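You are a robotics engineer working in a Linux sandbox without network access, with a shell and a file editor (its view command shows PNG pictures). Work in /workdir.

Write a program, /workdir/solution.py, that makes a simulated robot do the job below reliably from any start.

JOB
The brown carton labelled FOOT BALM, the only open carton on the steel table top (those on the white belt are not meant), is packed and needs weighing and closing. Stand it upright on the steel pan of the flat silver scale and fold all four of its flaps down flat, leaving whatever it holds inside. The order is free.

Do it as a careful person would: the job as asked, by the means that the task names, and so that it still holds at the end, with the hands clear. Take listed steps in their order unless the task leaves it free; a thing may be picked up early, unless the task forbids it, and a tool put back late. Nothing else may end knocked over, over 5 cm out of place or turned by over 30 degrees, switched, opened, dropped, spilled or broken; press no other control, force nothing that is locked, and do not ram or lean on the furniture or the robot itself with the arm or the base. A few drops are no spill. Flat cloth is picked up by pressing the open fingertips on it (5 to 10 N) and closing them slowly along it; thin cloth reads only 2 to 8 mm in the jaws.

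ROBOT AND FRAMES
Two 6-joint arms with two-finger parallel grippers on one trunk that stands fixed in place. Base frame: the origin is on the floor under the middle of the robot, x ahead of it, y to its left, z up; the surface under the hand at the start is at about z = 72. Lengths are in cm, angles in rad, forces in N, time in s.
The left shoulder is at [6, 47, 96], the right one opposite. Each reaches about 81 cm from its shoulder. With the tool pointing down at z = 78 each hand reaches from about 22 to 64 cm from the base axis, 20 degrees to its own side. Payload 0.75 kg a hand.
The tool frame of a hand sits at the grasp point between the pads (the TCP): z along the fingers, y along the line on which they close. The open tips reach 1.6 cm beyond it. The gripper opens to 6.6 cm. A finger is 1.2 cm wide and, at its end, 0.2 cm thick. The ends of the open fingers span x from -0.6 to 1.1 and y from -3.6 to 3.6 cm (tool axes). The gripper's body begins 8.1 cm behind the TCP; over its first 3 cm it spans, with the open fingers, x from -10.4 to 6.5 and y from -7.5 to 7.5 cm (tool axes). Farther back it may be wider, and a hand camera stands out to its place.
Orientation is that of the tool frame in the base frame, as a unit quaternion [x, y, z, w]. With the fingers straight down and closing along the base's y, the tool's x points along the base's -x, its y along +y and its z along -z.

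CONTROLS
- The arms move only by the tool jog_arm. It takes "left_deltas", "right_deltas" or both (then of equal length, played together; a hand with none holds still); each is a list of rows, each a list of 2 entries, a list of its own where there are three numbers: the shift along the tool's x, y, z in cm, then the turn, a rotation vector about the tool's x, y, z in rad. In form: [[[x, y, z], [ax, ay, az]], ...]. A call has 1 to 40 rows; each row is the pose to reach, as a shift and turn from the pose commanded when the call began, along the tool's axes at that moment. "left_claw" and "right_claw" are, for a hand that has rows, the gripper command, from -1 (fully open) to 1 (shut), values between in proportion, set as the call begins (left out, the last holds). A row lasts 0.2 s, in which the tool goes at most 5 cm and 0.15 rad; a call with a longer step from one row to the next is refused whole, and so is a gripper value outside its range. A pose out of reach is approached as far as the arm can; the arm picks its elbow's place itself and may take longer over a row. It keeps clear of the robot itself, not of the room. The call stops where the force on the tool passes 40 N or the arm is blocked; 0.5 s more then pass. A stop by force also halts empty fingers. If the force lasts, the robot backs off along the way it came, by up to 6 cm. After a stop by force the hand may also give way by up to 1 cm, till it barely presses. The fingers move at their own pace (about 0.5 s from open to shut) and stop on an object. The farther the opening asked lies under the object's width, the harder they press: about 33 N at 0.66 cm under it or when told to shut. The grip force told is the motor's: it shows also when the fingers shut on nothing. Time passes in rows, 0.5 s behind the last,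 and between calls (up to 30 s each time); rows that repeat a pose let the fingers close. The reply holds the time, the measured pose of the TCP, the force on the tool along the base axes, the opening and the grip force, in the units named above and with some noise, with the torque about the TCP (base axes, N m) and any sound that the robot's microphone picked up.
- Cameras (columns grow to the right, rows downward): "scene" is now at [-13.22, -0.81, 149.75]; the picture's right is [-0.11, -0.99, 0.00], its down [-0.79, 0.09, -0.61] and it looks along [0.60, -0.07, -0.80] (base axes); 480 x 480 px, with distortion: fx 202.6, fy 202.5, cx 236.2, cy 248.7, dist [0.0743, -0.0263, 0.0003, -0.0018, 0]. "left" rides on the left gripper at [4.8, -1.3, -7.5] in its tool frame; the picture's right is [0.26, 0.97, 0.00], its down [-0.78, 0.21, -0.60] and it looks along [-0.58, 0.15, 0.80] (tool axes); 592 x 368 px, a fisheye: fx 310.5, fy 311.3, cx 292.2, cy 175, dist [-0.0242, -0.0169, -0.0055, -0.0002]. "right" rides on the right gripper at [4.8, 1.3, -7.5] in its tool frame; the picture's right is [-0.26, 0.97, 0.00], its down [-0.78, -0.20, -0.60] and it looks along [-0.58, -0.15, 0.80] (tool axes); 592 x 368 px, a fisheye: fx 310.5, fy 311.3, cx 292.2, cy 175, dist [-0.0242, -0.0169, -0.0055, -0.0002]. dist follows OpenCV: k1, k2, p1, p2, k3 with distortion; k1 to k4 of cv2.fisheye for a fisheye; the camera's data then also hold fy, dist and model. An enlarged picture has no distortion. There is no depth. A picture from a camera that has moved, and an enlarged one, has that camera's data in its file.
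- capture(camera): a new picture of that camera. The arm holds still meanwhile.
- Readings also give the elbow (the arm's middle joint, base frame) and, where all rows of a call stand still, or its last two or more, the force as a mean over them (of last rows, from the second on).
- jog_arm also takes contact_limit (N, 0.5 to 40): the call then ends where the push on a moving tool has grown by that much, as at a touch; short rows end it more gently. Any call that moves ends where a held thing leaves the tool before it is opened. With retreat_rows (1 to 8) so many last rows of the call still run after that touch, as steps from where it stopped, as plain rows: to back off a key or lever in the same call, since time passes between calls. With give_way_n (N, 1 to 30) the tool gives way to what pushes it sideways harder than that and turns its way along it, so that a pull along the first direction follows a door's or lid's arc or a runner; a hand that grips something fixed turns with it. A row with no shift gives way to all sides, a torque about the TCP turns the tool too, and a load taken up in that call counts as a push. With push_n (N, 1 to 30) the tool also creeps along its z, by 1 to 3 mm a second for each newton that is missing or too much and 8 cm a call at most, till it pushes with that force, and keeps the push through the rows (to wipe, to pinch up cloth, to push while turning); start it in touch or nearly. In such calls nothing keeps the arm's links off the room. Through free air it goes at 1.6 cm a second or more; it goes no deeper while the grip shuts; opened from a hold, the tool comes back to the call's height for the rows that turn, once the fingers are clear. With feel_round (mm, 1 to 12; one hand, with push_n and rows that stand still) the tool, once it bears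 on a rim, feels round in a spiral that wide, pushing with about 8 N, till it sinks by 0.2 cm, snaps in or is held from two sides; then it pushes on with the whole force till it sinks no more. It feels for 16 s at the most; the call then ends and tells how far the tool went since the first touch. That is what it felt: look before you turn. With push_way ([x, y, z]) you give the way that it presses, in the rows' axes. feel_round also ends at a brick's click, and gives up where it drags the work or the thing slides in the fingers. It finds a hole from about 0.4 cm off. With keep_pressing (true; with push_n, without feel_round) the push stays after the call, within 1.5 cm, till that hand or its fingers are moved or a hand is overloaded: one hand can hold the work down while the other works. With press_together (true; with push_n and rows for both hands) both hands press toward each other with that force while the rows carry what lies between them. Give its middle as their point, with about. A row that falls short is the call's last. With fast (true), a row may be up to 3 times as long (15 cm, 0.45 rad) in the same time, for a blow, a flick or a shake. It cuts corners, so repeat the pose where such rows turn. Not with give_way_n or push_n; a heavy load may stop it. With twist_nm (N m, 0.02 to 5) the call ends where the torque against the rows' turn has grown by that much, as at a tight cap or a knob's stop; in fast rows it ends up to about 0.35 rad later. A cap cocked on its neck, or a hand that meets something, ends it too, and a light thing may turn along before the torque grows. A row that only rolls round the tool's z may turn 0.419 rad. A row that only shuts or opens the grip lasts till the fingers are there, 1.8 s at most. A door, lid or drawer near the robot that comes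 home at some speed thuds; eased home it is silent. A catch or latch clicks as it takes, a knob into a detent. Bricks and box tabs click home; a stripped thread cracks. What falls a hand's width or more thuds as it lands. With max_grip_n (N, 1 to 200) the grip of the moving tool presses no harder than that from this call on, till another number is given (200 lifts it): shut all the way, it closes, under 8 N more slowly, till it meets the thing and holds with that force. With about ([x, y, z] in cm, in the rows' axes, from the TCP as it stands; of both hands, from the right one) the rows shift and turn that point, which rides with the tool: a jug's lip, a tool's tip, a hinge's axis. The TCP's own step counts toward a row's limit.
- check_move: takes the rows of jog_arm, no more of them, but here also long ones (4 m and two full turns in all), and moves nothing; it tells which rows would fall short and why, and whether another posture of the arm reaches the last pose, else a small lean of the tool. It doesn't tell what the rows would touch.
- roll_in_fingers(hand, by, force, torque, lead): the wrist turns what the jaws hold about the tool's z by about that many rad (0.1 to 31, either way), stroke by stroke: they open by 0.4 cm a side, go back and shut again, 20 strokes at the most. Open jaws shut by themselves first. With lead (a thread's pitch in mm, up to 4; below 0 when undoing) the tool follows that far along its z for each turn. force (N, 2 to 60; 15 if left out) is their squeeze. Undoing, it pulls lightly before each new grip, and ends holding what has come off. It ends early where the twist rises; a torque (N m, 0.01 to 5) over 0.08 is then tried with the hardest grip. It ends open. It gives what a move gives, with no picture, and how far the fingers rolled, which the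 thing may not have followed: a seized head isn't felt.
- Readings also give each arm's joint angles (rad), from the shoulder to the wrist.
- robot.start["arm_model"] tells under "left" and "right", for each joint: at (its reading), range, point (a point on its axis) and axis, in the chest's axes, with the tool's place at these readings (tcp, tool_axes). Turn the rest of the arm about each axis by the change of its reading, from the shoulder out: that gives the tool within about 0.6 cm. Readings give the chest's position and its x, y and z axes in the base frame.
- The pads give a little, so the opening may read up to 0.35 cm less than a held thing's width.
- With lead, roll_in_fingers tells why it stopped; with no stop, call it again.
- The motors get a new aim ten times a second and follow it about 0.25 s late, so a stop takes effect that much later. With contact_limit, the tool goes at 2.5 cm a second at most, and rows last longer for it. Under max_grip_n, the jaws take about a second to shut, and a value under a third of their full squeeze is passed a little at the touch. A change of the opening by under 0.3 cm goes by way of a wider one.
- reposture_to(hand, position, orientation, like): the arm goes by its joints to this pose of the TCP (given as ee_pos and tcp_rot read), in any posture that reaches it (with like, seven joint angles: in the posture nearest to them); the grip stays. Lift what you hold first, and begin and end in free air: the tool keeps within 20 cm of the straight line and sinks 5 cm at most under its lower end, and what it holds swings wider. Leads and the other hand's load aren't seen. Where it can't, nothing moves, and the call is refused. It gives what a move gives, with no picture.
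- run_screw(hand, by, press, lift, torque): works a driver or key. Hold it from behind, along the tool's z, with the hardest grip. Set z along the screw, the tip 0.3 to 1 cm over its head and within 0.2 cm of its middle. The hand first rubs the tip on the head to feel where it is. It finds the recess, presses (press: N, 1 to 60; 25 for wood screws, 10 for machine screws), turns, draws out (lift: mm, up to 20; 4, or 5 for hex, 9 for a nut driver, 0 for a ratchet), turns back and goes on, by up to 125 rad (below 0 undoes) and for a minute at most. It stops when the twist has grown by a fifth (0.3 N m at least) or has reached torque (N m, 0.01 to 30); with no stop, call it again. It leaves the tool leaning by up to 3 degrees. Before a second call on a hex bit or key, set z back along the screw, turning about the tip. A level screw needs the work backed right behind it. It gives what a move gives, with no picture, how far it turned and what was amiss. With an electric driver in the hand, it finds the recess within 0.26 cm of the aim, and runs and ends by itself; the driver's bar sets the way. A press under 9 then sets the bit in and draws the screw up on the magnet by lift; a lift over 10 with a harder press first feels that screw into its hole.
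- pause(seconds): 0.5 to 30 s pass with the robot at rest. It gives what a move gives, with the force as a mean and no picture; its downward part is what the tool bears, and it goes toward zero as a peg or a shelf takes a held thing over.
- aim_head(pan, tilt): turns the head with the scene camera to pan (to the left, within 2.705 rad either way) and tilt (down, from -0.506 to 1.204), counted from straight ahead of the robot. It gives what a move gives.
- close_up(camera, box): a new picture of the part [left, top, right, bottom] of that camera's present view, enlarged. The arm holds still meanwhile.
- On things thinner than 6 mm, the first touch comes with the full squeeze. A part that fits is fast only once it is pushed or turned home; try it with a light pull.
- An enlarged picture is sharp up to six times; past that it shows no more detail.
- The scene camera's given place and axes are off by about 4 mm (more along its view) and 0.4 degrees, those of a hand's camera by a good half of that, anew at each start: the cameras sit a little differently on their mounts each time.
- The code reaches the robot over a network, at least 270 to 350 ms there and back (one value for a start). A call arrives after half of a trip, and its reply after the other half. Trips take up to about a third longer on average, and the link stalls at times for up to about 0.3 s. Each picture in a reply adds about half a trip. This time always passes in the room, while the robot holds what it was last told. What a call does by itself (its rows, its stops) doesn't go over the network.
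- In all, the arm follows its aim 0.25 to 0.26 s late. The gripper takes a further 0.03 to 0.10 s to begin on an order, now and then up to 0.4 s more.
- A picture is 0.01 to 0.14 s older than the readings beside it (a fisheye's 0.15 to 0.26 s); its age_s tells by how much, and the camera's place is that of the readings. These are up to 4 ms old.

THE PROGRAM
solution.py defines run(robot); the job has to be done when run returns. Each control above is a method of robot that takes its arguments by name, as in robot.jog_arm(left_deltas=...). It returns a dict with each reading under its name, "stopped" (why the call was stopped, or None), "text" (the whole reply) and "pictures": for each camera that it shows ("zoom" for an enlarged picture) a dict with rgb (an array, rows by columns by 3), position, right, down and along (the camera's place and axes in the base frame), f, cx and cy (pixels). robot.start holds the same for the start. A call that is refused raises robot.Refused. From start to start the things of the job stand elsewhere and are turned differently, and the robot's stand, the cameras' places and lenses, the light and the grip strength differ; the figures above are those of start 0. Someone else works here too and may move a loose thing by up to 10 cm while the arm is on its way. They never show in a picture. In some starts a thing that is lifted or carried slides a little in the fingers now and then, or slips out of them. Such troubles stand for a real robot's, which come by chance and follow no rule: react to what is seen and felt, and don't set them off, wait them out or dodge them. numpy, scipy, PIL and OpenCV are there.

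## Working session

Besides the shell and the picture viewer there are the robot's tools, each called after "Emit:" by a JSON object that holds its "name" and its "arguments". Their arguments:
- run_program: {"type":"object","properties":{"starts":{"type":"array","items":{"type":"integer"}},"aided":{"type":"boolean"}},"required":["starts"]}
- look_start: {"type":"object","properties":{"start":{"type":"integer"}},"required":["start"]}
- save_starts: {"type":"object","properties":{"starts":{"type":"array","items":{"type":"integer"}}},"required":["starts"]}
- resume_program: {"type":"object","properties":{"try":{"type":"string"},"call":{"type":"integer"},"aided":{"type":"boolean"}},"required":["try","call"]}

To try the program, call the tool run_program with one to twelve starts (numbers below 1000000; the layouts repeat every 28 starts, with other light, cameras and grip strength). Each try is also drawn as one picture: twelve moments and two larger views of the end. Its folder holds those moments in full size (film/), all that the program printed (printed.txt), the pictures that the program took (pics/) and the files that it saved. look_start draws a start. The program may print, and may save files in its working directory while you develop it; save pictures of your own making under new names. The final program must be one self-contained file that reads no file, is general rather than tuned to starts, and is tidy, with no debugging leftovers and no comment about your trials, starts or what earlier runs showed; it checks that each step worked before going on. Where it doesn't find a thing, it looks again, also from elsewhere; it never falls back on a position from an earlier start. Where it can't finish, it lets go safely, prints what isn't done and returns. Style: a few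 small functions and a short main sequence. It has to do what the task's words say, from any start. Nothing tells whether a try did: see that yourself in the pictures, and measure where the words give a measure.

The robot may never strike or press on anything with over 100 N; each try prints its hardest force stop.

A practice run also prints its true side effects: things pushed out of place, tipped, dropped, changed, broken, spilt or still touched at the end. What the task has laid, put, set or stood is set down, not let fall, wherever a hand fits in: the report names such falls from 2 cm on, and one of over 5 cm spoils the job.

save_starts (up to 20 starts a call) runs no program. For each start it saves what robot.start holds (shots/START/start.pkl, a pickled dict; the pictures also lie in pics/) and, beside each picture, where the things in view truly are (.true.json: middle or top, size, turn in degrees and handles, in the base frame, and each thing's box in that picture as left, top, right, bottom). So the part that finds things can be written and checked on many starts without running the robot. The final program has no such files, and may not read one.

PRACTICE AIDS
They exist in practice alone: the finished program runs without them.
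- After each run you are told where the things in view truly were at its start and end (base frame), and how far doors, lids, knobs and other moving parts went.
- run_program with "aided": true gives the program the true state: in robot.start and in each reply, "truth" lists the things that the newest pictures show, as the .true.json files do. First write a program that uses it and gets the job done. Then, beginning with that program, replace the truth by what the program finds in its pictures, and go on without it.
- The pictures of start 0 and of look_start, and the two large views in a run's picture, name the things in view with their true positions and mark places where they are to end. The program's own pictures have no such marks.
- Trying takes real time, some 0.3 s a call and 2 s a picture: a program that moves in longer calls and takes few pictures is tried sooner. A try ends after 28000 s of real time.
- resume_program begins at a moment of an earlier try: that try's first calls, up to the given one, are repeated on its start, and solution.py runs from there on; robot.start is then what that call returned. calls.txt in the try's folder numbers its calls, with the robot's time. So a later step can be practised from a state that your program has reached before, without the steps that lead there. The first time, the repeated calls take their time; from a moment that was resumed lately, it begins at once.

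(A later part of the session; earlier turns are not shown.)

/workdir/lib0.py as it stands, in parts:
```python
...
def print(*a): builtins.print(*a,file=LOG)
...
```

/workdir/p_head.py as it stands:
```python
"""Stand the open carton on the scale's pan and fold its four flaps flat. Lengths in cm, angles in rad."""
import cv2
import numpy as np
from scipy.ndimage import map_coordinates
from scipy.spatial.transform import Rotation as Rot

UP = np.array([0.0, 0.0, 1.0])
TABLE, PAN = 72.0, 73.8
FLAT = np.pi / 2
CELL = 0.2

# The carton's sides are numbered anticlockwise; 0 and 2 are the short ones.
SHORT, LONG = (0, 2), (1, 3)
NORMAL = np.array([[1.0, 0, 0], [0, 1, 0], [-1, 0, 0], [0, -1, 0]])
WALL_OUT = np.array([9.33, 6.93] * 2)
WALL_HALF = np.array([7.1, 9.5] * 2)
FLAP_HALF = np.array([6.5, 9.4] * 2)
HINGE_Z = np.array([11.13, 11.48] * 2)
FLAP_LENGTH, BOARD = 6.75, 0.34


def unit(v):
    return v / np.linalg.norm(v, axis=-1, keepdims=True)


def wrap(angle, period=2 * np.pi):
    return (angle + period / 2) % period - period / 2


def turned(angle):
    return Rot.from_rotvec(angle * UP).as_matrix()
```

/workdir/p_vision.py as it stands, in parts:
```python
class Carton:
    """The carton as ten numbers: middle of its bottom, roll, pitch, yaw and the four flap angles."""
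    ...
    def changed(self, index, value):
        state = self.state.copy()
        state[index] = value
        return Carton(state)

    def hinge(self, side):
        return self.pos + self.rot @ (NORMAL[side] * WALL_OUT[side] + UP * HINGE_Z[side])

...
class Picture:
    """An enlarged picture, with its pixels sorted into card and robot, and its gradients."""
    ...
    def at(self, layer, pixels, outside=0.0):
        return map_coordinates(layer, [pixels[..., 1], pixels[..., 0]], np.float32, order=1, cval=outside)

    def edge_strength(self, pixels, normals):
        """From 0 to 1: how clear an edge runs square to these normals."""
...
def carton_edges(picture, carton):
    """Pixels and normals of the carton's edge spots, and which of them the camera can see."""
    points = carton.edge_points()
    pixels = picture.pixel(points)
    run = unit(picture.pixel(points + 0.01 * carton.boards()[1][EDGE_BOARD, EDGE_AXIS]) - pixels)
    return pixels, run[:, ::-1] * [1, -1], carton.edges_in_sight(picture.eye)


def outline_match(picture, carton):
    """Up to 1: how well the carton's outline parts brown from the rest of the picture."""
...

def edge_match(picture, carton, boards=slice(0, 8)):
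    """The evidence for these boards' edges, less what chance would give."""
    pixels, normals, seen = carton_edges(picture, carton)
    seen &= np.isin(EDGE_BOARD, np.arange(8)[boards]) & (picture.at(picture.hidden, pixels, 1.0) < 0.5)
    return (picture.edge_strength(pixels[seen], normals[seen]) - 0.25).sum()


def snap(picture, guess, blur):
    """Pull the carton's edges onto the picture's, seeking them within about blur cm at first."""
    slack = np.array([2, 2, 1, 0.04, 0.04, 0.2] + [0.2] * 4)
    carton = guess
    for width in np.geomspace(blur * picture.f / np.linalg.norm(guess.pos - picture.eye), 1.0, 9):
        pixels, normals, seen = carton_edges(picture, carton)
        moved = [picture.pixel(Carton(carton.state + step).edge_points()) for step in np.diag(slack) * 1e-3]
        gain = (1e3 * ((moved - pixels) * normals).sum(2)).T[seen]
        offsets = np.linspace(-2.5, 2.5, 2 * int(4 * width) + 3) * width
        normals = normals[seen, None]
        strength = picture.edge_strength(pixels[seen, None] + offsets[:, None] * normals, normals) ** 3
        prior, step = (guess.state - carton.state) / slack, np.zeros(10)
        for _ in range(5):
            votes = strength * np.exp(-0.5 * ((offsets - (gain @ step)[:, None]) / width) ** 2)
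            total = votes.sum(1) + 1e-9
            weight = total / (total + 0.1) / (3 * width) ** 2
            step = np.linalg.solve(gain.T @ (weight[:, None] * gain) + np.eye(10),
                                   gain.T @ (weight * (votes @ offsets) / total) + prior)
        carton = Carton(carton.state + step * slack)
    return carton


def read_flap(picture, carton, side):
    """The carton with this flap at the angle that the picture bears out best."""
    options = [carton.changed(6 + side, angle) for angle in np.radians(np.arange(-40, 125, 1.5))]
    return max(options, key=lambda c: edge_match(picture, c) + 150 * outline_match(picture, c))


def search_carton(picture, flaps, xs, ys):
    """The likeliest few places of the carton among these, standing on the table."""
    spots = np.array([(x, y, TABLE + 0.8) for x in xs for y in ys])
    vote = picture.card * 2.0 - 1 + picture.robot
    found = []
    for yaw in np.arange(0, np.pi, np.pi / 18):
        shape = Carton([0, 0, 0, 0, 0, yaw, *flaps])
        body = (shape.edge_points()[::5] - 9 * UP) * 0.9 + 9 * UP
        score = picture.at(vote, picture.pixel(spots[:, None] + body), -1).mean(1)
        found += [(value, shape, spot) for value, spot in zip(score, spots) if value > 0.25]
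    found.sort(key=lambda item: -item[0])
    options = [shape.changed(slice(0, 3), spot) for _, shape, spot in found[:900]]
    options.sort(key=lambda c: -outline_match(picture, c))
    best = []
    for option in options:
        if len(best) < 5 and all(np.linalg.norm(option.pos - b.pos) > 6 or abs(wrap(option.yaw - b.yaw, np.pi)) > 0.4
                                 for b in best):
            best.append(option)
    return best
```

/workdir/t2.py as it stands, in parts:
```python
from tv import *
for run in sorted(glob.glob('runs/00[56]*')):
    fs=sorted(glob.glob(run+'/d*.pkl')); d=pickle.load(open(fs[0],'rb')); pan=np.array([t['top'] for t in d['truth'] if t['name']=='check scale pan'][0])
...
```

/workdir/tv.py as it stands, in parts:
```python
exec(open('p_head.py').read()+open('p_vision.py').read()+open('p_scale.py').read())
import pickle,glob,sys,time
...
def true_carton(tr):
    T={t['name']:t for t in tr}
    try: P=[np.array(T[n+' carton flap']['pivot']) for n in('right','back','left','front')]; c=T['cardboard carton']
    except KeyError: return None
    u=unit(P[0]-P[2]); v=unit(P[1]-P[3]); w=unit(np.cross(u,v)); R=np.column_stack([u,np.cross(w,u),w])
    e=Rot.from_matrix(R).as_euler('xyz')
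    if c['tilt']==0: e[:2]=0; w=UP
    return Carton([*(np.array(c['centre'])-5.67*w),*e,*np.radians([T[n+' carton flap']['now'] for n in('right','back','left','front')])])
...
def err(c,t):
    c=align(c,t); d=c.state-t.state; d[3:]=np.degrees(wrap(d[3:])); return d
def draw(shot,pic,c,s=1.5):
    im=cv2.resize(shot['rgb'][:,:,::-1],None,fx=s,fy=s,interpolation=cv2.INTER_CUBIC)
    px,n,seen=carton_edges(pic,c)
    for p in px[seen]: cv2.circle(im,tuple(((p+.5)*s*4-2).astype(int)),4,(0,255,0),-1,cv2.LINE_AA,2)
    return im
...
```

```bash
cd /workdir && cat > t3.py <<'E'
from tv import *
import json
SH={'L':np.array([6,47,96.]),'R':np.array([6,-47,96.])}
for s in range(28):
    tr=json.load(open(f'shots/{s}/pics/000_scene.true.json'))['things']; T={t['name']:t for t in tr}
    c=T.get('cardboard carton'); pan=T.get('check scale pan',{}).get('top')
    c=Carton([*c['centre'][:2],72,0,0,np.radians(c['yaw']),0,0,0,0])
    print(s,c.pos[:2],round(np.degrees(c.yaw)),pan and pan[:2],*[k+' long %.1f short %.1f'%tuple(min(np.linalg.norm((c.hinge(i)-SH[k])[:2]) for i in S) for S in(LONG,SHORT)) for k in SH])
m=pickle.load(open('shots/0/start.pkl','rb'))['arm_model']
for k in m: print(k,{a:b for a,b in m[k].items()})
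E
python3 t3.py
```

```text
0 [42.2 19.6] 159 [39.8, -27.0] L long 44.0 short 36.5 R long 68.9 short 75.2
1 [47.4 16.4] 51 [44.8, -22.0] L long 44.6 short 51.9 R long 75.3 short 66.4
2 [30.3  0.1] -170 [34.8, -27.0] L long 46.3 short 50.8 R long 47.7 short 47.9
3 [31.   9.7] 175 [39.8, -22.0] L long 39.7 short 39.7 R long 55.5 short 59.6
4 [39.6 -0.8] -3 [44.8, -22.0] L long 53.1 short 53.2 R long 51.5 short 52.6
5 [37.8 -0.7] -105 [34.8, -27.0] L long 52.3 short 51.6 R long 54.3 short 47.5
6 [30.  15.6] 119 [39.8, -22.0] L long 39.1 short 30.3 R long 61.9 short 61.5
7 [36.  17.1] 156 [39.8, -17.0] L long 40.4 short 33.8 R long 63.8 short 71.2
8 [39.7  0.1] -75 [39.8, -27.0] L long 55.7 short 49.1 R long 52.7 short 52.5
9 [35.1 -4. ] -159 [39.8, -27.0] L long 51.9 short 58.0 R long 48.3 short 44.6
10 [41.1 19.7] -46 [44.8, -17.0] L long 44.0 short 35.3 R long 68.8 short 73.0
11 [30.5  7.2] -23 [39.8, -22.0] L long 43.1 short 39.5 R long 52.6 short 60.0
12 [48.1  5. ] -49 [39.8, -22.0] L long 59.4 short 50.2 R long 60.1 short 65.9
13 [44.5 18.7] 101 [44.8, -17.0] L long 43.4 short 41.4 R long 71.8 short 69.4
14 [44.8 21.1] 177 [39.8, -17.0] L long 43.5 short 38.9 R long 72.3 short 74.7
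15 [41.8 10.8] 167 [39.8, -22.0] L long 47.6 short 43.3 R long 61.5 short 65.6
16 [40.  10.9] -88 [39.8, -17.0] L long 45.3 short 43.0 R long 63.7 short 59.5
17 [42.1 13. ] -59 [39.8, -27.0] L long 48.2 short 40.7 R long 64.0 short 66.2
18 [33. 21.] -88 [39.8, -22.0] L long 33.0 short 31.5 R long 70.7 short 64.7
19 [32.3  8.3] -32 [34.8, -22.0] L long 44.4 short 38.4 R long 54.4 short 60.9
20 [44.8 15.6] -95 [44.8, -22.0] L long 44.3 short 45.4 R long 70.8 short 65.5
21 [39.4  9.1] 166 [34.8, -27.0] L long 46.9 short 43.2 R long 58.7 short 63.2
22 [31.2 23. ] -146 [34.8, -17.0] L long 28.1 short 34.0 R long 70.5 short 67.1
23 [29.1  7.5] 85 [34.8, -22.0] L long 42.1 short 38.5 R long 57.4 short 50.4
24 [35.4  1.2] 134 [34.8, -27.0] L long 53.5 short 45.3 R long 49.8 short 54.9
25 [48.6 11. ] 29 [44.8, -17.0] L long 49.4 short 53.2 R long 69.4 short 63.6
26 [33.3 18.3] -35 [34.8, -17.0] L long 38.8 short 30.5 R long 64.0 short 69.4
27 [36.9 16. ] 33 [34.8, -27.0] L long 37.0 short 42.8 R long 66.9 short 62.3
left {'at': [0.40544, -0.22934, 0.0, 1.79856, 0.00052, 1.57917, 0.40282], 'range': [[-3.05433, 3.05433], [-1.81514, 1.22173], [0.0, 0.0], [0.03491, 3.10669], [-3.05433, 3.05433], [-1.8326, 2.19911], [-3.05433, 3.05433]], 'point': [[6.0, 47.0, -4.8], [6.0, 47.0, 0.0], [6.0, 47.0, 0.0], [5.06, 47.4, 30.57], [23.44, 39.51, 30.6], [32.63, 35.57, 30.61], [32.56, 35.59, 20.14]], 'axis': [[0.0, 0.0, -1.0], [0.3945, 0.9189, 0.0], [0.0, 0.0, 0.0], [0.3945, 0.9189, 0.0], [-0.9189, 0.3945, -0.0015], [0.3945, 0.9189, -0.0005], [0.0064, -0.0023, 1.0]], 'slides': [False, False, False, False, False, False, False], 'tcp': [32.51, 35.61, 10.64], 'tool_axes': [[-1.0, 0.0018, 0.0056], [0.0019, 1.0, 0.0022], [-0.0056, 0.0023, -1.0]]}
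right {'at': [1.00915, 0.85626, 0.0, 0.44122, -0.0007, 1.8586, 1.00601], 'range': [[-3.05433, 3.05433], [-1.81514, 1.22173], [0.0, 0.0], [0.03491, 3.10669], [-3.05433, 3.05433], [-1.8326, 2.19911], [-3.05433, 3.05433]], 'point': [[6.0, -47.0, -4.81], [6.0, -47.0, 0.0], [6.0, -47.0, 0.0], [20.15, -24.52, 15.16], [30.4, -8.22, 20.55], [35.53, -0.07, 23.25], [35.46, -0.2, 12.78]], 'axis': [[0.0, 0.0, 1.0], [-0.8464, 0.5326, 0.0], [0.0, 0.0, 0.0], [-0.8464, 0.5326, 0.0], [0.5128, 0.815, 0.2698], [-0.8463, 0.5327, -0.0007], [-0.0073, -0.0128, -0.9999]], 'slides': [False, False, False, False, False, False, False], 'tcp': [35.39, -0.32, 3.28], 'tool_axes': [[-1.0, -0.0022, 0.0065], [-0.0023, 0.9999, -0.0128], [-0.0065, -0.0128, -0.9999]]}
```

```bash
cd /workdir && cat > t4.py <<'E'
from tv import *
import collections
rng=np.random.default_rng(0)
def q(pic,c):
    pixels, normals, seen = carton_edges(pic, c)
    seen &= (pic.at(pic.hidden, pixels, 1.0) < 0.5)
    return pic.edge_strength(pixels[seen], normals[seen]).mean(), seen.sum(), outline_match(pic,c)
good=collections.defaultdict(list); bad=collections.defaultdict(list)
for run in sorted(glob.glob('runs/00[56]*')):
  for f in sorted(glob.glob(run+'/d*.pkl'))[2:]:
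    d=pickle.load(open(f,'rb')); t=true_carton(d['truth'])
    if t is None or d['tag'] in('carry',): continue
    pic=Picture(d['pic']); c=snap(pic,t,1.2); tag=d['tag'].split('_')[0]+('_long' if 'front' in f or 'back' in f else '')
    good[tag].append(q(pic,c))
    if tag in('start','over','shut','end'):
      for k in range(2):
        a=rng.uniform(0,6.3); g=Carton(t.state+[*(rng.uniform(2,8)*np.array([np.cos(a),np.sin(a)])),0,0,0,rng.normal()*.2,0,0,0,0]); w=snap(pic,g,1.2)
        if np.linalg.norm(w.pos-c.pos)>1.2: bad[tag].append(q(pic,w))
for k,v in good.items(): v=np.array(v); print(k,len(v),'min',v.min(0),'med',np.median(v,0))
for k,v in bad.items(): v=np.array(v); print('BAD',k,len(v),'max',v.max(0),'med',np.median(v,0), np.sort(v[:,0])[-4:])
E
python3 t4.py; python3 - <<'E'
import pickle,numpy as np
P=np.array([[*s['left_ee_pos'],*s['right_ee_pos'],*s['left_joint angles'],*s['right_joint angles'],*s['chest position']] for s in (pickle.load(open(f'/workdir/shots/{k}/start.pkl','rb')) for k in range(40))])
np.set_printoptions(precision=2,suppress=True,linewidth=200);print(P.min(0));print(P.max(0))
print(pickle.load(open('/workdir/shots/0/start.pkl','rb')).keys())
E
```

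```text
start 12 min [  0.64 249.     0.79] med [  0.7  305.5    0.85]
over 20 min [  0.54 216.     0.78] med [  0.69 259.     0.84]
shut 20 min [  0.48 164.     0.26] med [  0.67 226.5    0.76]
lifted 20 min [  0.42 189.     0.17] med [  0.67 235.     0.72]
set 20 min [  0.53 205.     0.67] med [  0.64 235.     0.77]
free 20 min [  0.59 254.     0.78] med [  0.65 278.5    0.86]
fold 24 min [  0.57 260.     0.77] med [  0.67 284.     0.81]
fold_long 24 min [  0.56 192.     0.78] med [  0.68 232.     0.84]
end 12 min [  0.57 192.     0.79] med [  0.67 242.5    0.85]
BAD start 20 max [  0.41 339.     0.74] med [  0.26 302.     0.46] [0.32 0.38 0.41 0.41]
BAD over 27 max [  0.44 320.     0.79] med [  0.26 252.     0.32] [0.41 0.42 0.44 0.44]
BAD shut 26 max [  0.49 303.     0.73] med [  0.21 221.     0.23] [0.4  0.41 0.48 0.49]
BAD end 18 max [  0.46 285.     0.63] med [  0.24 234.     0.43] [0.31 0.36 0.37 0.46]
[ 30.28   7.7   99.43  26.21 -24.2   99.26   0.09  -0.27   0.     1.01  -0.     1.43   0.09   0.68   0.02   0.     0.27  -0.     1.45   0.68  -0.01  -0.02  95.97]
[ 43.14  43.91 111.83  36.86   2.03 109.43   0.94   0.47   0.     1.89   0.     1.76   0.94   1.13   0.86   0.     1.46   0.     2.06   1.13   0.02   0.02  96.02]
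dict_keys(['stopped', 'text', 'time_s', 'left_ee_pos', 'left_tcp_rot', 'left_ft_force', 'left_wrist_torque', 'left_opening', 'left_finger_force', 'left_joint angles', 'left_elbow', 'right_ee_pos', 'right_tcp_rot', 'right_ft_force', 'right_wrist_torque', 'right_opening', 'right_finger_force', 'right_joint angles', 'right_elbow', 'chest position', 'chest axes', 'head pan, tilt', 'pictures', 'arm_model'])
```

```bash
cd /workdir && cat > t5.py <<'E'
from tv import *
ims=[]
for run in sorted(glob.glob('runs/00[56]*')):
  for f in sorted(glob.glob(run+'/d*.pkl'))[2:]:
    d=pickle.load(open(f,'rb')); t=true_carton(d['truth'])
    if t is None or d['tag'] not in('start','shut','lifted','set'): continue
    pic=Picture(d['pic']); c=snap(pic,t,1.2)
    e=err(c,t)
    if d['tag']=='start': e0=e; continue
    o=outline_match(pic,c)
    print(f[5:].ljust(32),(e-e0*([1]*3+[0]*7)).round(1),'%.2f'%o)
    if o<.62 and len(ims)<8:
        ims.append(draw(d['pic'],pic,c,1)); ims.append(np.dstack([pic.hidden,pic.card,pic.robot]).astype('u1')*255)
cv2.imwrite('v/b.png',np.vstack([np.hstack(ims[k:k+4]) for k in range(0,len(ims)//4*4,4)]))
E
python3 t5.py
```

```text
005_start0/d04_shut.pkl          [ 0.1 -0.  -0.  -0.2 -0.3 -0.2 -0.5 -0.2 -1.7 -1.5] 0.84
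005_start0/d05_lifted.pkl        [-0.  -0.1  0.2 -0.2 -0.3  0.1 -0.3 -0.1 -1.2 -1.1] 0.79
005_start0/d10_set.pkl           [-0.1 -0.1 -0.2 -0.5 -0.5 -0.  -0.5 -0.8 -1.3 -0.8] 0.73
005_start0/d13_shut.pkl          [ 0.  -0.2 -0.1 -0.4  0.4 -0.1  0.4 -0.4 -0.5 -0.9] 0.70
005_start0/d14_lifted.pkl        [-0.1 -0.2 -0.2 -0.3 -0.1 -0.3  0.2 -0.4 -3.3 -1.1] 0.70
005_start0/d19_set.pkl           [-0.1 -0.4 -0.1 -0.1  0.1 -0.2 -1.8 -1.7  0.3  0.6] 0.85
005_start1/d04_shut.pkl          [-0.  -0.1 -0.   0.3  0.2  0.  -2.5 -1.  -0.4 -0.9] 0.78
005_start1/d05_lifted.pkl        [-0.  -0.1  0.1  0.4  0.3  0.3 -1.9 -0.6 -0.4 -0.9] 0.75
005_start1/d10_set.pkl           [ 0.1 -0.1 -0.   0.4 -0.4  0.3 -1.2 -0.6  1.4 -0.8] 0.76
005_start1/d13_shut.pkl          [ 0.1 -0.1 -0.   0.4 -0.3  0.  -0.8 -1.   0.5 -0.2] 0.80
005_start1/d14_lifted.pkl        [-0.  -0.1  0.2  0.3 -0.1  0.  -1.3 -0.8  0.2 -0.2] 0.72
005_start1/d19_set.pkl           [-0.  -0.3  0.2 -0.2 -0.1 -0.  -0.6  1.1 -0.8 -0.5] 0.85
005_start3/d04_shut.pkl          [ 0.   0.   0.   0.5 -0.3 -0.5 -0.9  0.3 -3.7 -1.7] 0.76
005_start3/d05_lifted.pkl        [ 0.1  0.1  0.2  0.2  0.5 -0.6 -0.1 -1.3 -2.9 -1.8] 0.79
005_start3/d10_set.pkl           [-0.1 -0.3  0.4 -0.5 -0.2 -0.6 -8.9  0.6 -1.3 -4. ] 0.75
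005_start4/d04_shut.pkl          [ 0.   0.1 -0.1  0.5 -0.2  0.2 -1.6 -1.   0.4 -0.2] 0.78
005_start4/d05_lifted.pkl        [-0.1  0.1  0.1  0.4  0.2  0.3 -3.2 -0.8 -0.1 -0.1] 0.71
005_start4/d10_set.pkl           [-0.2 -0.   0.5  0.2 -0.1 -0.1 -0.2 -0.1  0.3  0.8] 0.81
005_start5/d04_shut.pkl          [ -0.2   0.    0.7   0.2  -0.2   1.2   3.6 -21.4   2.1   5.6] 0.46
005_start5/d05_lifted.pkl        [ 0.1  0.1 -0.   0.4  0.4  0.3  3.3 -1.  -1.1  0.6] 0.55
005_start5/d10_set.pkl           [ 0.1 -0.1 -0.  -0.  -0.3 -0.6 -1.3 -0.2 -0.   0.7] 0.78
005_start6/d04_shut.pkl          [ 0.1 -0.   0.  -0.1  0.9 -0.6  0.2  0.9 -0.7 -1.7] 0.76
005_start6/d05_lifted.pkl        [-0.1  0.   0.5 -0.4  0.9 -1.5  1.9  1.5 -0.3 -0.7] 0.81
005_start6/d10_set.pkl           [-0.   0.1  0.   0.   0.1  0.1 -2.7 -1.2  0.2 -0.5] 0.70
005_start6/d13_shut.pkl          [ 0.2  0.1  0.2  0.1 -1.  -0.2  1.1 -0.7  1.3  0.1] 0.74
005_start6/d14_lifted.pkl        [ 0.   0.  -0.   0.2  0.3  0.1 -2.5 -0.9  0.  -0.3] 0.70
005_start6/d19_set.pkl           [ 0.  -0.1  0.2  0.1  0.3  0.1 -0.3  0.8 -1.2 -1. ] 0.85
005_start6/d22_shut.pkl          [-0.2 -0.   0.4 -0.1  0.3 -0.7 -0.   0.5 -0.7  0.5] 0.72
005_start6/d23_lifted.pkl        [-0.4  0.   1.  -0.6  1.  -1.4 -0.7  0.8 -1.2  2.8] 0.72
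005_start6/d28_set.pkl           [ -0.4   0.    0.9  -0.5   1.   -0.9 -10.5   0.   -1.    2.3] 0.72
006_start10/d04_shut.pkl         [-0.1 -0.1  0.3  0.6  0.2 -0.6 -0.9 -0.4 -0.4  1. ] 0.83
006_start10/d05_lifted.pkl       [-0.1 -0.1  0.2  0.2  0.4 -0.4 -0.6 -0.6 -0.7  0.7] 0.78
006_start10/d10_set.pkl          [ 0.  -0.1  0.1 -0.5  1.1 -0.1  1.5 -0.5 -0.6 -0.3] 0.80
006_start10/d13_shut.pkl         [-0.1 -0.1  0.  -0.5  0.6 -0.5  0.2 -1.4 -0.7 -0.9] 0.82
006_start10/d14_lifted.pkl       [ 0.1 -0.2 -0.  -0.1  0.9 -0.3  0.9 -0.5 -1.  -1. ] 0.82
006_start10/d19_set.pkl          [-0.3 -0.3  0.1 -0.3 -0.6 -0.3 -1.2  1.  -0.6 -0.7] 0.69
006_start10/d22_shut.pkl         [-0.7 -0.3  0.9 -0.8  0.4 -1.9  7.4  1.1 -1.5  2.5] 0.72
006_start10/d23_lifted.pkl       [-1.  -0.4  1.2 -0.9  1.4 -2.   9.   0.4 -2.4  3.1] 0.71
006_start10/d28_set.pkl          [-0.4 -0.4  0.4 -0.1 -0.1 -0.8 -0.1 -0.5 -0.9  1.7] 0.67
006_start11/d04_shut.pkl         [-0.  -0.  -0.1 -0.3 -0.  -0.4 -1.5 -1.4  0.2 -0.4] 0.85
006_start11/d05_lifted.pkl       [-0.2  0.  -0.  -0.7  0.5 -0.  -1.7 -1.5 -0.3  0.1] 0.87
006_start11/d10_set.pkl          [ -0.3  -0.1   0.6  -0.2  -0.7  -0.5  -0.4   1.  -16.4   0.2] 0.78
006_start12/d04_shut.pkl         [ -0.2  -0.    0.5   0.1  -0.9  -1.7   0.1 -15.7   1.9   1.8] 0.26
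006_start12/d05_lifted.pkl       [ -0.3   0.1   0.6   0.8  -0.9  -2.  -19.1 -16.3   2.4   3.8] 0.17
006_start12/d10_set.pkl          [  0.1   0.3   2.8  -0.5  -1.5   0.6 -18.2   2.8  20.5  -7.5] 0.67
006_start12/d13_shut.pkl         [-0.1  0.2 -0.3  0.1 -0.4 -0.4  0.1 19.9 -2.2 -1.1] 0.81
006_start12/d14_lifted.pkl       [ 0.1  0.2  1.2  0.4  2.6  0.2  1.9 15.4  5.8  2.5] 0.73
006_start12/d19_set.pkl          [-0.4 -0.   0.4  0.3  0.4 -0.6 -0.5 -0.3 -0.4  0.2] 0.70
006_start7/d04_shut.pkl          [-0.1 -0.   0.1 -0.1  0.1 -0.5  0.  -0.  -1.  -1.4] 0.81
006_start7/d05_lifted.pkl        [-0.1  0.   0.1  0.1 -0.3 -0.5 -0.3  0.1 -1.6 -1.9] 0.76
006_start7/d10_set.pkl           [-0.1 -0.1  0.2  0.1  0.6 -0.5  0.9 -0.6 -0.2  0.1] 0.70
006_start7/d13_shut.pkl          [-0.1 -0.1 -0.1 -0.1 -0.1 -0.6  0.3 20.2 -1.9 -0.9] 0.73
006_start7/d14_lifted.pkl        [-0.2 -0.2  0.1  0.4 -0.2 -0.6  0.1 22.9 -2.8 -0.8] 0.71
006_start7/d19_set.pkl           [-0.6 -0.2  0.7 -0.3  0.8 -1.2  3.   1.  -1.5  0.2] 0.79
006_start8/d04_shut.pkl          [-0.  -0.   0.3  1.2  0.2  0.3 -1.1 -0.6 -0.2  1.2] 0.63
006_start8/d05_lifted.pkl        [-0.3 -0.   0.5  0.2  0.  -0.1 -1.3 -0.1  0.4  0.9] 0.51
006_start8/d10_set.pkl           [-0.1 -0.3  0.1 -0.   0.1 -0.2 -1.2 -0.2 -0.1  0.6] 0.79
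006_start9/d04_shut.pkl          [ 0.1  0.   0.1 -0.   1.2  0.1  0.7 -0.3 -0.6 -1.6] 0.70
006_start9/d05_lifted.pkl        [-0.2 -0.   0.1  0.   0.2  0.1  0.  -0.4 -2.5 -1. ] 0.70
006_start9/d10_set.pkl           [-0.1 -0.1  0.1  0.   0.1  0.  -2.  -1.6  0.   0.2] 0.84
```

View /workdir/v/b.png

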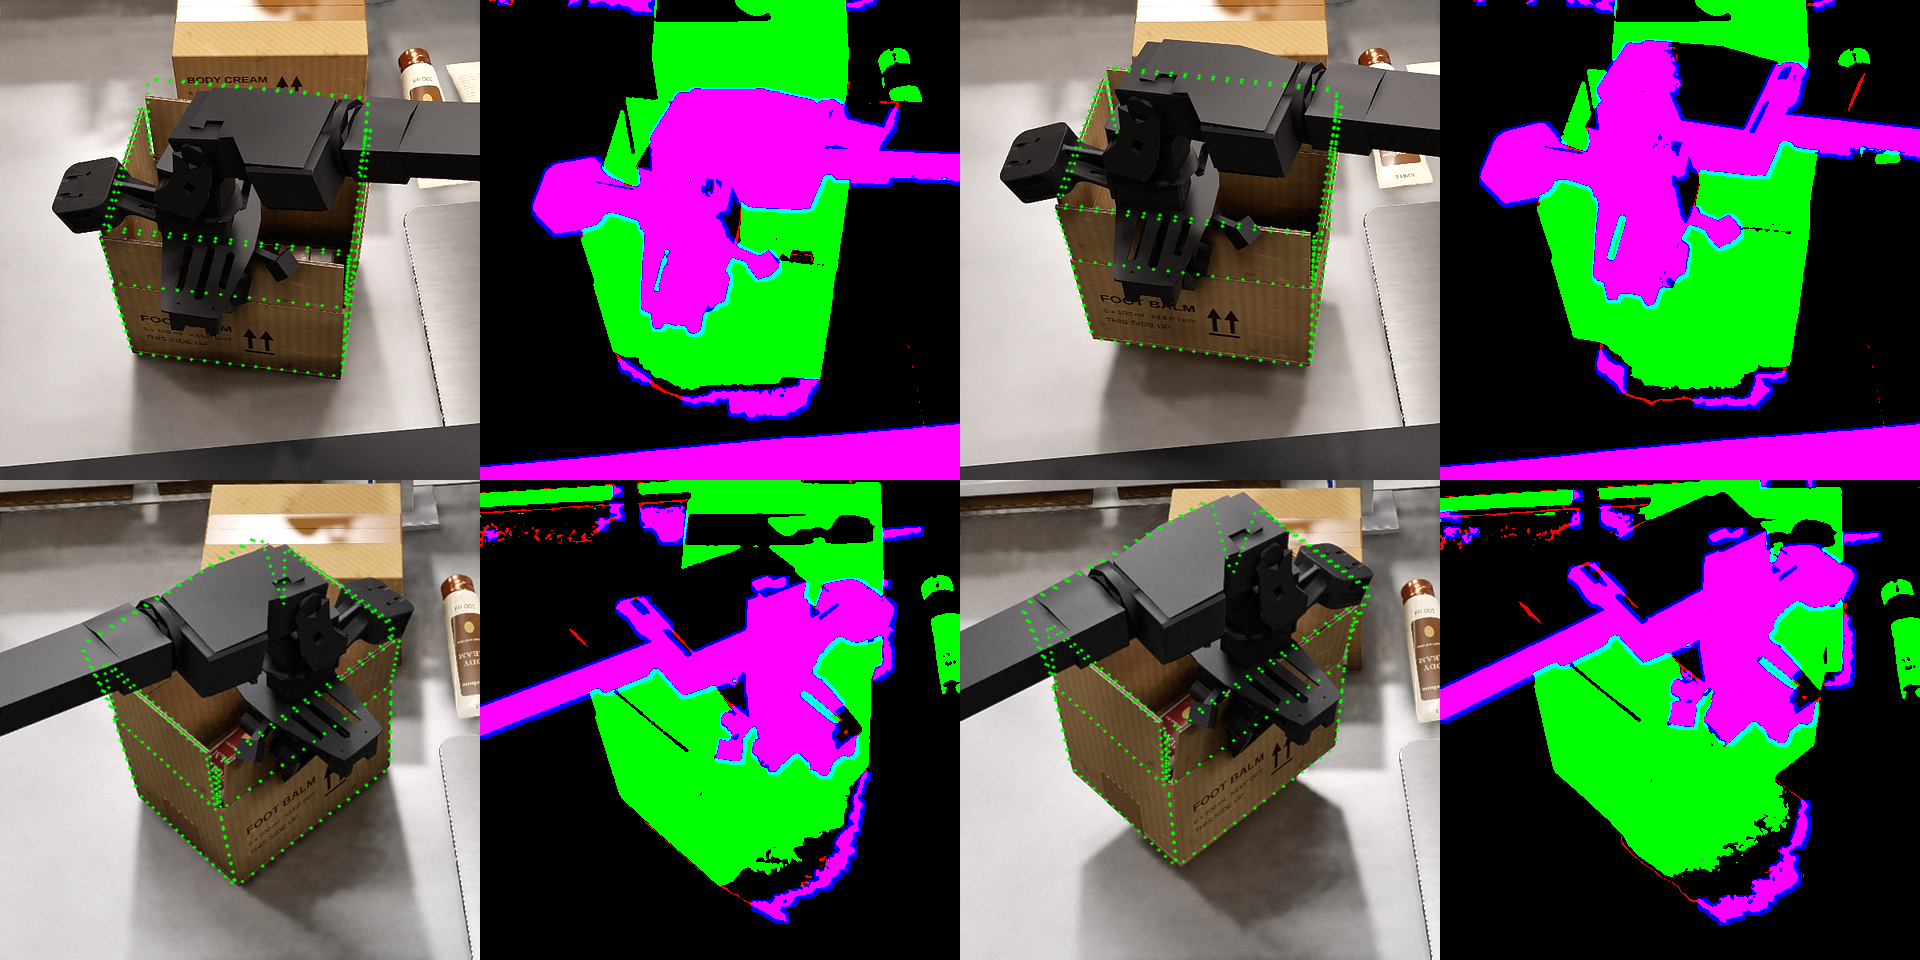

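```bash
cd /workdir && python3 - <<'E'
s=open('p_vision.py').read()
s=s.replace('''def snap(picture, guess, blur):
    """Pull the carton's edges onto the picture's, seeking them within about blur cm at first."""
    slack = np.array([2, 2, 1, 0.04, 0.04, 0.2] + [0.2] * 4)
''','''def snap(picture, guess, blur, slack):
    """Pull the carton's edges onto the picture's, seeking them within about blur cm at first."""
''')
a=s.index('def edge_match'); b=s.index('def snap')
s=s[:a]+'''def edge_evidence(picture, carton):
    """The picture's edge strength at each of the carton's edge spots that nothing hides."""
    pixels, normals, seen = carton_edges(picture, carton)
    seen &= picture.at(picture.hidden, pixels, 1.0) < 0.5
    return picture.edge_strength(pixels[seen], normals[seen])


def clarity(picture, carton):
    """From 0 to 1: how clearly the picture shows the carton standing just so."""
    evidence = edge_evidence(picture, carton)
    return evidence.sum() / max(len(evidence), 150)


def likeness(picture, carton):
    return (edge_evidence(picture, carton) - 0.3).sum() + 100 * outline_match(picture, carton)


'''+s[b:]
a=s.index('def read_flap'); b=s.index('def search_carton')
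s=s[:a]+'''def read_flaps(picture, carton):
    """The carton with each flap in view at the angle that the picture bears out best."""
    for side in LONG + SHORT:
        if side in LONG or carton.flaps[list(LONG)].max() < 0.8:
            angles = np.radians(np.arange(-60, 92 if side in LONG else 125, 2))
            carton = max((carton.changed(6 + side, angle) for angle in angles), key=lambda c: likeness(picture, c))
    return carton


def stood_on(picture, carton, floor):
    """The carton upright at this height, moved along the line of sight so that it looks the same."""
    ray = carton.pos + 9 * UP - picture.eye
    return Carton([*(carton.pos + ray * (floor - carton.pos[2]) / ray[2]), 0, 0, *carton.state[5:]])


'''+s[b:]
open('p_vision.py','w').write(s)
s=open('p_head.py').read()
s=s.replace('''FLAP_LENGTH, BOARD = 6.75, 0.34
''','''FLAP_LENGTH, BOARD = 6.75, 0.34

# How far a fit may stray from its guess, for each of the carton's ten numbers.
LOOSE = np.array([2, 2, 1, 0.04, 0.04, 0.2] + [0.2] * 4)
STANDING = np.array([2, 2, 0.01, 0.002, 0.002, 0.2] + [0.2] * 4)
IN_HAND = np.array([2, 2, 0.5, 0.06, 0.06, 0.2] + [0.01] * 4)
''')
open('p_head.py','w').write(s)
E
cat > t6.py <<'E'
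from tv import *
for run in sorted(glob.glob('runs/00[56]*'))[int(sys.argv[1])::2]:
  for f in sorted(glob.glob(run+'/d*.pkl'))[2:]:
    d=pickle.load(open(f,'rb')); t=true_carton(d['truth'])
    if t is None or not d['tag'].startswith(('start','fold','end')): continue
    pic=Picture(d['pic']); t0=time.time(); c=snap(pic,t,1.2,STANDING); c=read_flaps(pic,c); r=c; c=snap(pic,c,0.25,STANDING)
    e=err(c,t)
    if d['tag']=='start': e0=e
    print(f[9:-4].ljust(28),(e-e0*([1]*3+[0]*7))[[0,1,5]].round(1),'true',np.degrees(t.flaps).round(),'scan',err(r,t)[6:].round(),'snap',e[6:].round(),'%.2f'%clarity(pic,c),'%.1fs'%(time.time()-t0))
E
python3 t6.py 0 > /tmp/a & python3 t6.py 1 > /tmp/b; wait; cat /tmp/a /tmp/b | sed 's/\. /  /g; s/\.\]/]/g; s/   */ /g'
```

```text
start0/d02_start [0 0 0] true [ -7 -4 0 -10] scan [-1 0 0 0] snap [-0 -1 0 0] 0.67 2.8s
start0/d21_fold_left_70 [-0.3 -0.1 -0.2] true [-6 1 73 -5] scan [ 0 1 1 -1] snap [ 1 1 2 -1] 0.65 2.8s
start0/d22_fold_right_80 [-0.2 -0.1 -0.2] true [71 1 72 -5] scan [ 1 1 2 -1] snap [ 1 2 2 -1] 0.66 2.7s
start0/d23_fold_front_86 [-0.2 -0 -0.1] true [72 1 73 12] scan [ 2 3 1 -2] snap [ 1 2 3 -2] 0.67 2.9s
start0/d24_fold_back_86 [-0.2 -0 0.4] true [73 13 73 12] scan [ 1 1 1 -2] snap [ 1 1 2 -1] 0.64 2.9s
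start0/d25_end [-0.2 -0 0.3] true [73 13 73 12] scan [ 1 1 1 -2] snap [ 1 1 2 -2] 0.65 2.7s
start3/d02_start [ 0 0 -0.2] true [ -7 -4 0 -10] scan [-1 0 -2 -2] snap [-1 -0 -3 -2] 0.68 2.6s
start3/d12_fold_left_70 [ 0.1 -0.5 -0.6] true [-7 -1 59 -9] scan [-1 1 -1 -5] snap [-1 0 -2 -4] 0.61 2.6s
start3/d13_fold_right_80 [ 0.1 -0.5 -0.5] true [82 -1 59 -9] scan [-4 1 -1 -5] snap [-3 -0 -2 -4] 0.64 2.8s
start3/d14_fold_front_86 [ 0.1 -0.5 -0.6] true [82 3 60 6] scan [-6 -1 -2 -2] snap [-3 -1 -2 -2] 0.65 2.9s
start3/d15_fold_back_86 [ 0 -0.5 -0.3] true [82 6 60 6] scan [ -4 0 -38 -2] snap [ -3 -0 -38 -1] 0.67 2.8s
start3/d16_end [ 0.1 -0.5 -0.3] true [82 6 60 6] scan [-4 -2 -2 -2] snap [-3 -1 -2 -2] 0.65 2.8s
start5/d02_start [0 0 0.2] true [ -7 -4 0 -10] scan [5 0 0 0] snap [ 5 0 -1 -0] 0.68 2.7s
start5/d12_fold_left_70 [0 0 0.1] true [-6 -4 69 -3] scan [ 0 -0 1 -1] snap [ 0 0 2 -0] 0.68 2.5s
start5/d13_fold_right_80 [0 0 0] true [72 -4 69 -3] scan [ 0 2 1 -1] snap [ 0 1 2 -1] 0.68 2.4s
start5/d14_fold_front_86 [0.1 0.1 0.1] true [72 -4 70 11] scan [ 0 2 2 -1] snap [ 1 2 3 -1] 0.70 2.5s
start5/d15_fold_back_86 [0.1 0.1 0.3] true [72 11 71 11] scan [ 0 1 3 -1] snap [-0 1 2 -1] 0.68 2.4s
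start5/d16_end [0.1 0.1 0.3] true [72 11 71 11] scan [ 0 1 3 -1] snap [ 0 1 3 -1] 0.69 2.4s
start10/d02_start [ 0 0 -0.3] true [ -7 -4 0 -10] scan [1 0 0 0] snap [ 0 1 0 -1] 0.65 2.4s
start10/d30_fold_left_78 [-0.3 0.1 -0.9] true [-9 2 97 -4] scan [ 5 -0 3 2] snap [ 4 -1 3 2] 0.64 2.4s
start10/d31_fold_right_78 [-0.3 0.1 -0.8] true [96 2 97 -4] scan [-102 -0 3 2] snap [-101 -1 3 2] 0.61 2.1s
start10/d32_fold_front_78 [-0.4 0 -1 ] true [96 2 97 90] scan [ 0 2 0 -1] snap [0 3 0 2] 0.59 1.2s
start10/d33_fold_back_78 [-0.3 -0 -0.4] true [96 79 96 90] scan [ 0 3 0 -2] snap [0 2 0 4] 0.54 1.1s
start10/d34_end [-0.3 -0 -0.3] true [96 79 96 90] scan [ 0 3 0 -2] snap [0 2 0 4] 0.55 0.9s
start12/d02_start [ 0 0 -0.6] true [ -7 -4 0 -10] scan [ 3 2 -2 0] snap [ 3 3 -2 -0] 0.62 2.2s
start12/d21_fold_left_78 [-0.1 0.2 -0.7] true [-6 -2 97 -3] scan [-0 2 3 3] snap [-1 -1 3 3] 0.62 2.1s
start12/d22_fold_right_78 [-0.1 0.2 -0.4] true [90 -2 96 -3] scan [ 4 -2 3 3] snap [ 3 -1 4 3] 0.61 2.0s
start12/d23_fold_front_78 [-0.1 0.2 -0.3] true [90 -2 96 90] scan [-0 -2 0 -0] snap [ 1 -1 1 2] 0.60 1.1s
start12/d24_fold_back_78 [-0.1 0.2 -0.5] true [90 80 96 90] scan [-1 2 0 -0] snap [-1 3 0 4] 0.54 0.9s
start12/d25_end [-0.1 0.2 -0.5] true [90 80 96 90] scan [-1 2 0 -0] snap [-1 3 0 4] 0.53 1.0s
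start8/d02_start [0 0 0.1] true [ -7 -4 0 -10] scan [-1 0 0 0] snap [-1 -0 0 0] 0.67 2.4s
start8/d12_fold_left_78 [ 0.1 -0.2 0.6] true [-7 -4 96 -7] scan [1 0 0 1] snap [-0 0 1 0] 0.65 2.2s
start8/d13_fold_right_78 [ 0.1 -0.2 0.5] true [96 -4 96 -7] scan [2 0 0 1] snap [2 1 1 0] 0.65 2.1s
start8/d14_fold_front_78 [ 0.2 -0.2 0.5] true [95 -4 96 80] scan [3 2 2 2] snap [3 1 2 1] 0.63 0.9s
start8/d15_fold_back_78 [ 0.2 -0.2 0.3] true [95 87 95 80] scan [0 3 0 2] snap [0 3 0 1] 0.57 0.9s
start8/d16_end [ 0.2 -0.2 0.4] true [95 87 95 80] scan [0 3 0 2] snap [0 3 0 1] 0.57 1.0s
start1/d02_start [ 0 0 -0.2] true [ -7 -4 0 -10] scan [ 3 0 -2 2] snap [ 2 -1 -1 2] 0.63 2.8s
start1/d21_fold_left_70 [-0 0.2 -0.5] true [-8 -5 58 -8] scan [ 4 -1 0 2] snap [ 4 -0 1 3] 0.58 2.5s
start1/d22_fold_right_80 [0 0.1 0.5] true [85 -5 58 -8] scan [-3 -1 2 2] snap [ 3 -1 2 3] 0.61 2.6s
start1/d23_fold_front_86 [0.2 0.1 0.3] true [85 -3 58 6] scan [-27 -1 2 2] snap [-27 -1 2 2] 0.61 2.6s
start1/d24_fold_back_86 [0.1 0.1 0.3] true [85 6 59 6] scan [ 3 -2 17 2] snap [ 4 -2 20 3] 0.64 2.8s
start1/d25_end [0.1 0.1 0.5] true [85 6 59 6] scan [ 3 -2 1 2] snap [ 4 -2 2 3] 0.65 2.8s
start4/d02_start [ 0 0 -0.2] true [ -7 -4 0 -10] scan [1 0 0 0] snap [ 2 1 -1 -0] 0.68 2.5s
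start4/d12_fold_left_70 [-0 -0 0.2] true [-7 -4 77 -7] scan [ 1 2 3 -1] snap [ 1 2 3 -1] 0.62 2.6s
start4/d13_fold_right_80 [0 0 0.2] true [73 -4 77 -7] scan [ 1 2 3 -1] snap [ 2 2 3 -1] 0.64 2.8s
start4/d14_fold_front_86 [-0 -0 0.2] true [74 -4 77 14] scan [ 2 2 3 -2] snap [ 2 3 3 -2] 0.64 2.6s
start4/d15_fold_back_86 [-0 0 0.2] true [74 -6 77 14] scan [ 2 2 3 -2] snap [ 1 2 3 -1] 0.63 2.7s
start4/d16_end [-0 0 0.1] true [74 -6 77 14] scan [ 2 2 3 -2] snap [ 1 2 3 -2] 0.65 2.7s
start6/d02_start [ 0 0 -0] true [ -7 -4 0 -10] scan [1 0 0 2] snap [ 0 -1 1 3] 0.62 2.7s
start6/d30_fold_left_70 [-0 0.1 0.2] true [-7 -3 63 -3] scan [-1 -1 3 3] snap [-1 -1 2 3] 0.60 2.7s
start6/d31_fold_right_80 [-0.1 0.1 0.5] true [81 -3 63 -3] scan [-1 -1 3 1] snap [ 4 -1 2 2] 0.62 2.4s
start6/d32_fold_front_86 [0.1 0 0.4] true [81 0 64 7] scan [-21 -0 2 3] snap [-21 -1 1 2] 0.61 2.5s
start6/d33_fold_back_86 [0.1 0.1 0.1] true [81 7 65 7] scan [-21 -1 9 3] snap [-19 -2 11 3] 0.63 2.4s
start6/d34_end [0.1 0.1 0.2] true [81 7 65 7] scan [-3 -1 1 3] snap [ 4 -1 2 2] 0.64 2.2s
start11/d02_start [ 0 0 -0] true [ -7 -4 -0 -10] scan [ 5 2 -2 0] snap [ 5 3 -2 -0] 0.61 2.2s
start11/d12_fold_left_78 [-0.3 0.1 -0.1] true [-7 -4 93 -4] scan [ 3 4 5 -0] snap [ 3 3 4 -0] 0.61 2.1s
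start11/d13_fold_right_78 [-0.2 0.1 0.1] true [95 -4 93 -4] scan [ 5 4 5 -0] snap [ 5 3 4 -1] 0.62 2.0s
start11/d14_fold_front_78 [-0.1 0.1 -0.1] true [95 -4 93 81] scan [5 4 5 3] snap [6 5 5 4] 0.60 1.1s
start11/d15_fold_back_78 [-0.1 0.1 -0.2] true [95 86 93 81] scan [0 2 0 5] snap [0 3 0 4] 0.54 0.9s
start11/d16_end [-0.2 0 -0.2] true [95 86 93 81] scan [0 2 0 5] snap [0 3 0 4] 0.55 1.0s
start7/d02_start [ 0 0 -0.7] true [ -7 -4 0 -10] scan [-1 0 0 0] snap [-0 -0 1 0] 0.65 2.0s
start7/d21_fold_left_78 [-0.3 -0 -1 ] true [-8 -3 96 -2] scan [4 1 2 2] snap [ 3 -0 2 1] 0.65 2.2s
start7/d22_fold_right_78 [-0.3 -0 -0.3] true [94 -3 95 -2] scan [ 2 -1 3 2] snap [ 2 -1 3 1] 0.66 1.8s
start7/d23_fold_front_78 [-0.3 -0.1 -0.3] true [94 -3 95 90] scan [ 0 -1 0 -1] snap [ 1 -1 2 1] 0.65 0.9s
start7/d24_fold_back_78 [-0.2 -0.1 -0.6] true [94 82 95 90] scan [ 0 2 0 -0] snap [0 2 0 2] 0.62 1.1s
start7/d25_end [-0.2 -0.1 -0.5] true [94 82 95 90] scan [ 0 2 0 -0] snap [0 2 0 2] 0.62 1.1s
start9/d02_start [0 0 0.2] true [ -7 -4 0 -10] scan [-1 0 0 -2] snap [-1 0 -0 -1] 0.69 2.1s
start9/d12_fold_left_78 [-0 -0.1 0.3] true [ -7 -2 95 -10] scan [-1 -0 -1 -0] snap [-1 -0 -0 -1] 0.65 2.4s
start9/d13_fold_right_78 [ 0 -0.1 0.2] true [ 96 -2 95 -10] scan [-0 -0 -1 -0] snap [-0 -0 0 -1] 0.66 2.2s
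start9/d14_fold_front_78 [ 0.1 -0.1 0.2] true [96 -2 94 82] scan [ 1 -0 1 2] snap [1 1 1 1] 0.64 1.0s
start9/d15_fold_back_78 [ 0.1 -0.1 0.1] true [96 89 94 82] scan [0 1 0 2] snap [0 2 0 1] 0.59 1.0s
start9/d16_end [ 0.1 -0.1 0.1] true [96 89 94 82] scan [0 1 0 2] snap [0 1 0 1] 0.59 1.2s
```

```bash
cd /workdir && python3 - <<'E'
s=open('p_vision.py').read()
a=s.index('def edge_evidence'); b=s.index('def snap')
s=s[:a]+'''def edge_evidence(picture, carton):
    """The picture's edge strength at the carton's edge spots in sight, and shares that count each line once."""
    pixels, normals, seen = carton_edges(picture, carton)
    seen &= picture.at(picture.hidden, pixels, 1.0) < 0.5
    pixels, normals = pixels[seen], normals[seen]
    apart = (pixels[:, None] - pixels).astype(np.float32)
    across = np.einsum("ijk,ik->ij", apart, normals.astype(np.float32))
    crowd = np.exp(-(across / 2.5) ** 2 - (apart ** 2).sum(2) / 14 ** 2).sum(1)
    return picture.edge_strength(pixels, normals), 1 / crowd


def clarity(picture, carton):
    """From 0 to 1: how clearly the picture shows the carton standing just so."""
    strength, share = edge_evidence(picture, carton)
    return strength @ share / max(share.sum(), 40)


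def likeness(picture, carton):
    strength, share = edge_evidence(picture, carton)
    return (strength - 0.3) @ share + 30 * outline_match(picture, carton)


'''+s[b:]
open('p_vision.py','w').write(s)
E
cat > t7.py <<'E'
from tv import *
for run in sorted(glob.glob('runs/00[56]*'))[int(sys.argv[1])::2]:
  out=[]
  for f in sorted(glob.glob(run+'/d*.pkl'))[2:]:
    d=pickle.load(open(f,'rb')); t=true_carton(d['truth'])
    if t is None or not d['tag'].startswith(('start','fold','end')): continue
    pic=Picture(d['pic']); c=snap(pic,t,1.2,STANDING); m=[]
    for side in range(4):
        if side in SHORT and t.flaps[[1,3]].max()>.8: continue
        A=np.arange(-60,92 if side in LONG else 125,2.); L=np.array([likeness(pic,c.changed(6+side,np.radians(a))) for a in A]); near=abs(A-np.degrees(t.flaps[side]))<7
        m.append((L[near].max()-L[~near].max(),side,np.degrees(t.flaps[side]),A[~near][L[~near].argmax()]))
    out.append('%s %.2f n%.0f (%.1f s%d %.0f>%.0f)'%(d['tag'][:7],clarity(pic,c),edge_evidence(pic,c)[1].sum(),*min(m)))
  print(run[9:],' | '.join(out))
E
python3 t7.py 0 > /tmp/a & python3 t7.py 1 > /tmp/b; wait; cat /tmp/a /tmp/b
```

```text
start0 start 0.67 n110 (4.1 s0 -7>122) | fold_le 0.64 n97 (1.7 s2 73>80) | fold_ri 0.65 n100 (1.6 s2 72>80) | fold_fr 0.66 n79 (0.6 s0 72>50) | fold_ba 0.64 n99 (0.4 s2 73>80) | end 0.65 n96 (0.5 s2 73>80)
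start3 start 0.62 n97 (3.5 s1 -4>62) | fold_le 0.60 n94 (1.8 s3 -9>-18) | fold_ri 0.63 n91 (0.6 s0 82>74) | fold_fr 0.64 n102 (1.1 s0 82>74) | fold_ba 0.61 n78 (-0.0 s2 60>22) | end 0.63 n97 (1.1 s0 82>74)
start5 start 0.70 n91 (0.8 s0 -7>0) | fold_le 0.66 n96 (1.2 s2 69>76) | fold_ri 0.65 n100 (1.1 s2 69>76) | fold_fr 0.68 n81 (1.4 s2 70>78) | fold_ba 0.67 n102 (1.0 s2 71>78) | end 0.67 n98 (0.6 s2 71>78)
start10 start 0.66 n106 (2.0 s3 -10>-2) | fold_le 0.62 n87 (1.6 s2 97>104) | fold_ri 0.60 n87 (1.0 s0 96>-6) | fold_fr 0.59 n72 (5.0 s1 2>88) | fold_ba 0.55 n61 (1.5 s1 79>88) | end 0.56 n62 (1.8 s1 79>88)
start12 start 0.62 n105 (4.4 s0 -7>0) | fold_le 0.62 n99 (0.9 s2 97>104) | fold_ri 0.60 n93 (0.9 s2 96>104) | fold_fr 0.51 n72 (3.7 s3 90>42) | fold_ba 0.53 n65 (1.1 s1 80>90) | end 0.53 n66 (0.8 s1 80>88)
start8 start 0.68 n91 (5.7 s0 -7>2) | fold_le 0.65 n95 (2.6 s2 96>44) | fold_ri 0.64 n96 (2.8 s2 96>44) | fold_fr 0.64 n79 (4.4 s1 -4>-58) | fold_ba 0.57 n66 (2.4 s3 80>88) | end 0.57 n66 (2.7 s3 80>72)
start1 start 0.63 n110 (2.2 s2 0>110) | fold_le 0.59 n96 (1.5 s0 -8>86) | fold_ri 0.62 n93 (1.2 s0 85>78) | fold_fr 0.61 n104 (1.5 s0 85>56) | fold_ba 0.63 n76 (0.0 s2 59>76) | end 0.64 n97 (1.1 s0 85>92)
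start4 start 0.67 n91 (1.6 s2 0>112) | fold_le 0.63 n94 (0.9 s2 77>84) | fold_ri 0.64 n95 (1.0 s2 77>84) | fold_fr 0.63 n74 (0.4 s0 74>12) | fold_ba 0.63 n87 (1.0 s2 77>84) | end 0.65 n91 (0.9 s2 77>84)
start6 start 0.61 n85 (1.4 s1 -4>12) | fold_le 0.60 n99 (3.2 s2 63>24) | fold_ri 0.61 n96 (0.8 s0 81>88) | fold_fr 0.61 n103 (1.1 s0 81>88) | fold_ba 0.64 n77 (0.4 s0 81>88) | end 0.64 n97 (0.7 s0 81>88)
start11 start 0.60 n98 (2.8 s0 -7>0) | fold_le 0.60 n94 (1.8 s2 93>56) | fold_ri 0.61 n95 (0.6 s0 95>102) | fold_fr 0.61 n80 (3.6 s1 -4>4) | fold_ba 0.54 n64 (2.6 s3 81>90) | end 0.55 n64 (2.5 s3 81>90)
start7 start 0.66 n105 (4.0 s0 -7>118) | fold_le 0.63 n89 (1.5 s0 -8>84) | fold_ri 0.64 n88 (1.3 s2 95>106) | fold_fr 0.58 n69 (5.2 s3 90>68) | fold_ba 0.59 n61 (3.0 s1 82>90) | end 0.60 n61 (2.8 s1 82>90)
start9 start 0.67 n90 (2.6 s3 -10>20) | fold_le 0.65 n96 (2.5 s2 95>50) | fold_ri 0.66 n95 (2.2 s2 95>48) | fold_fr 0.66 n79 (4.1 s1 -2>46) | fold_ba 0.59 n64 (3.4 s3 82>90) | end 0.59 n64 (3.3 s3 82>74)
```

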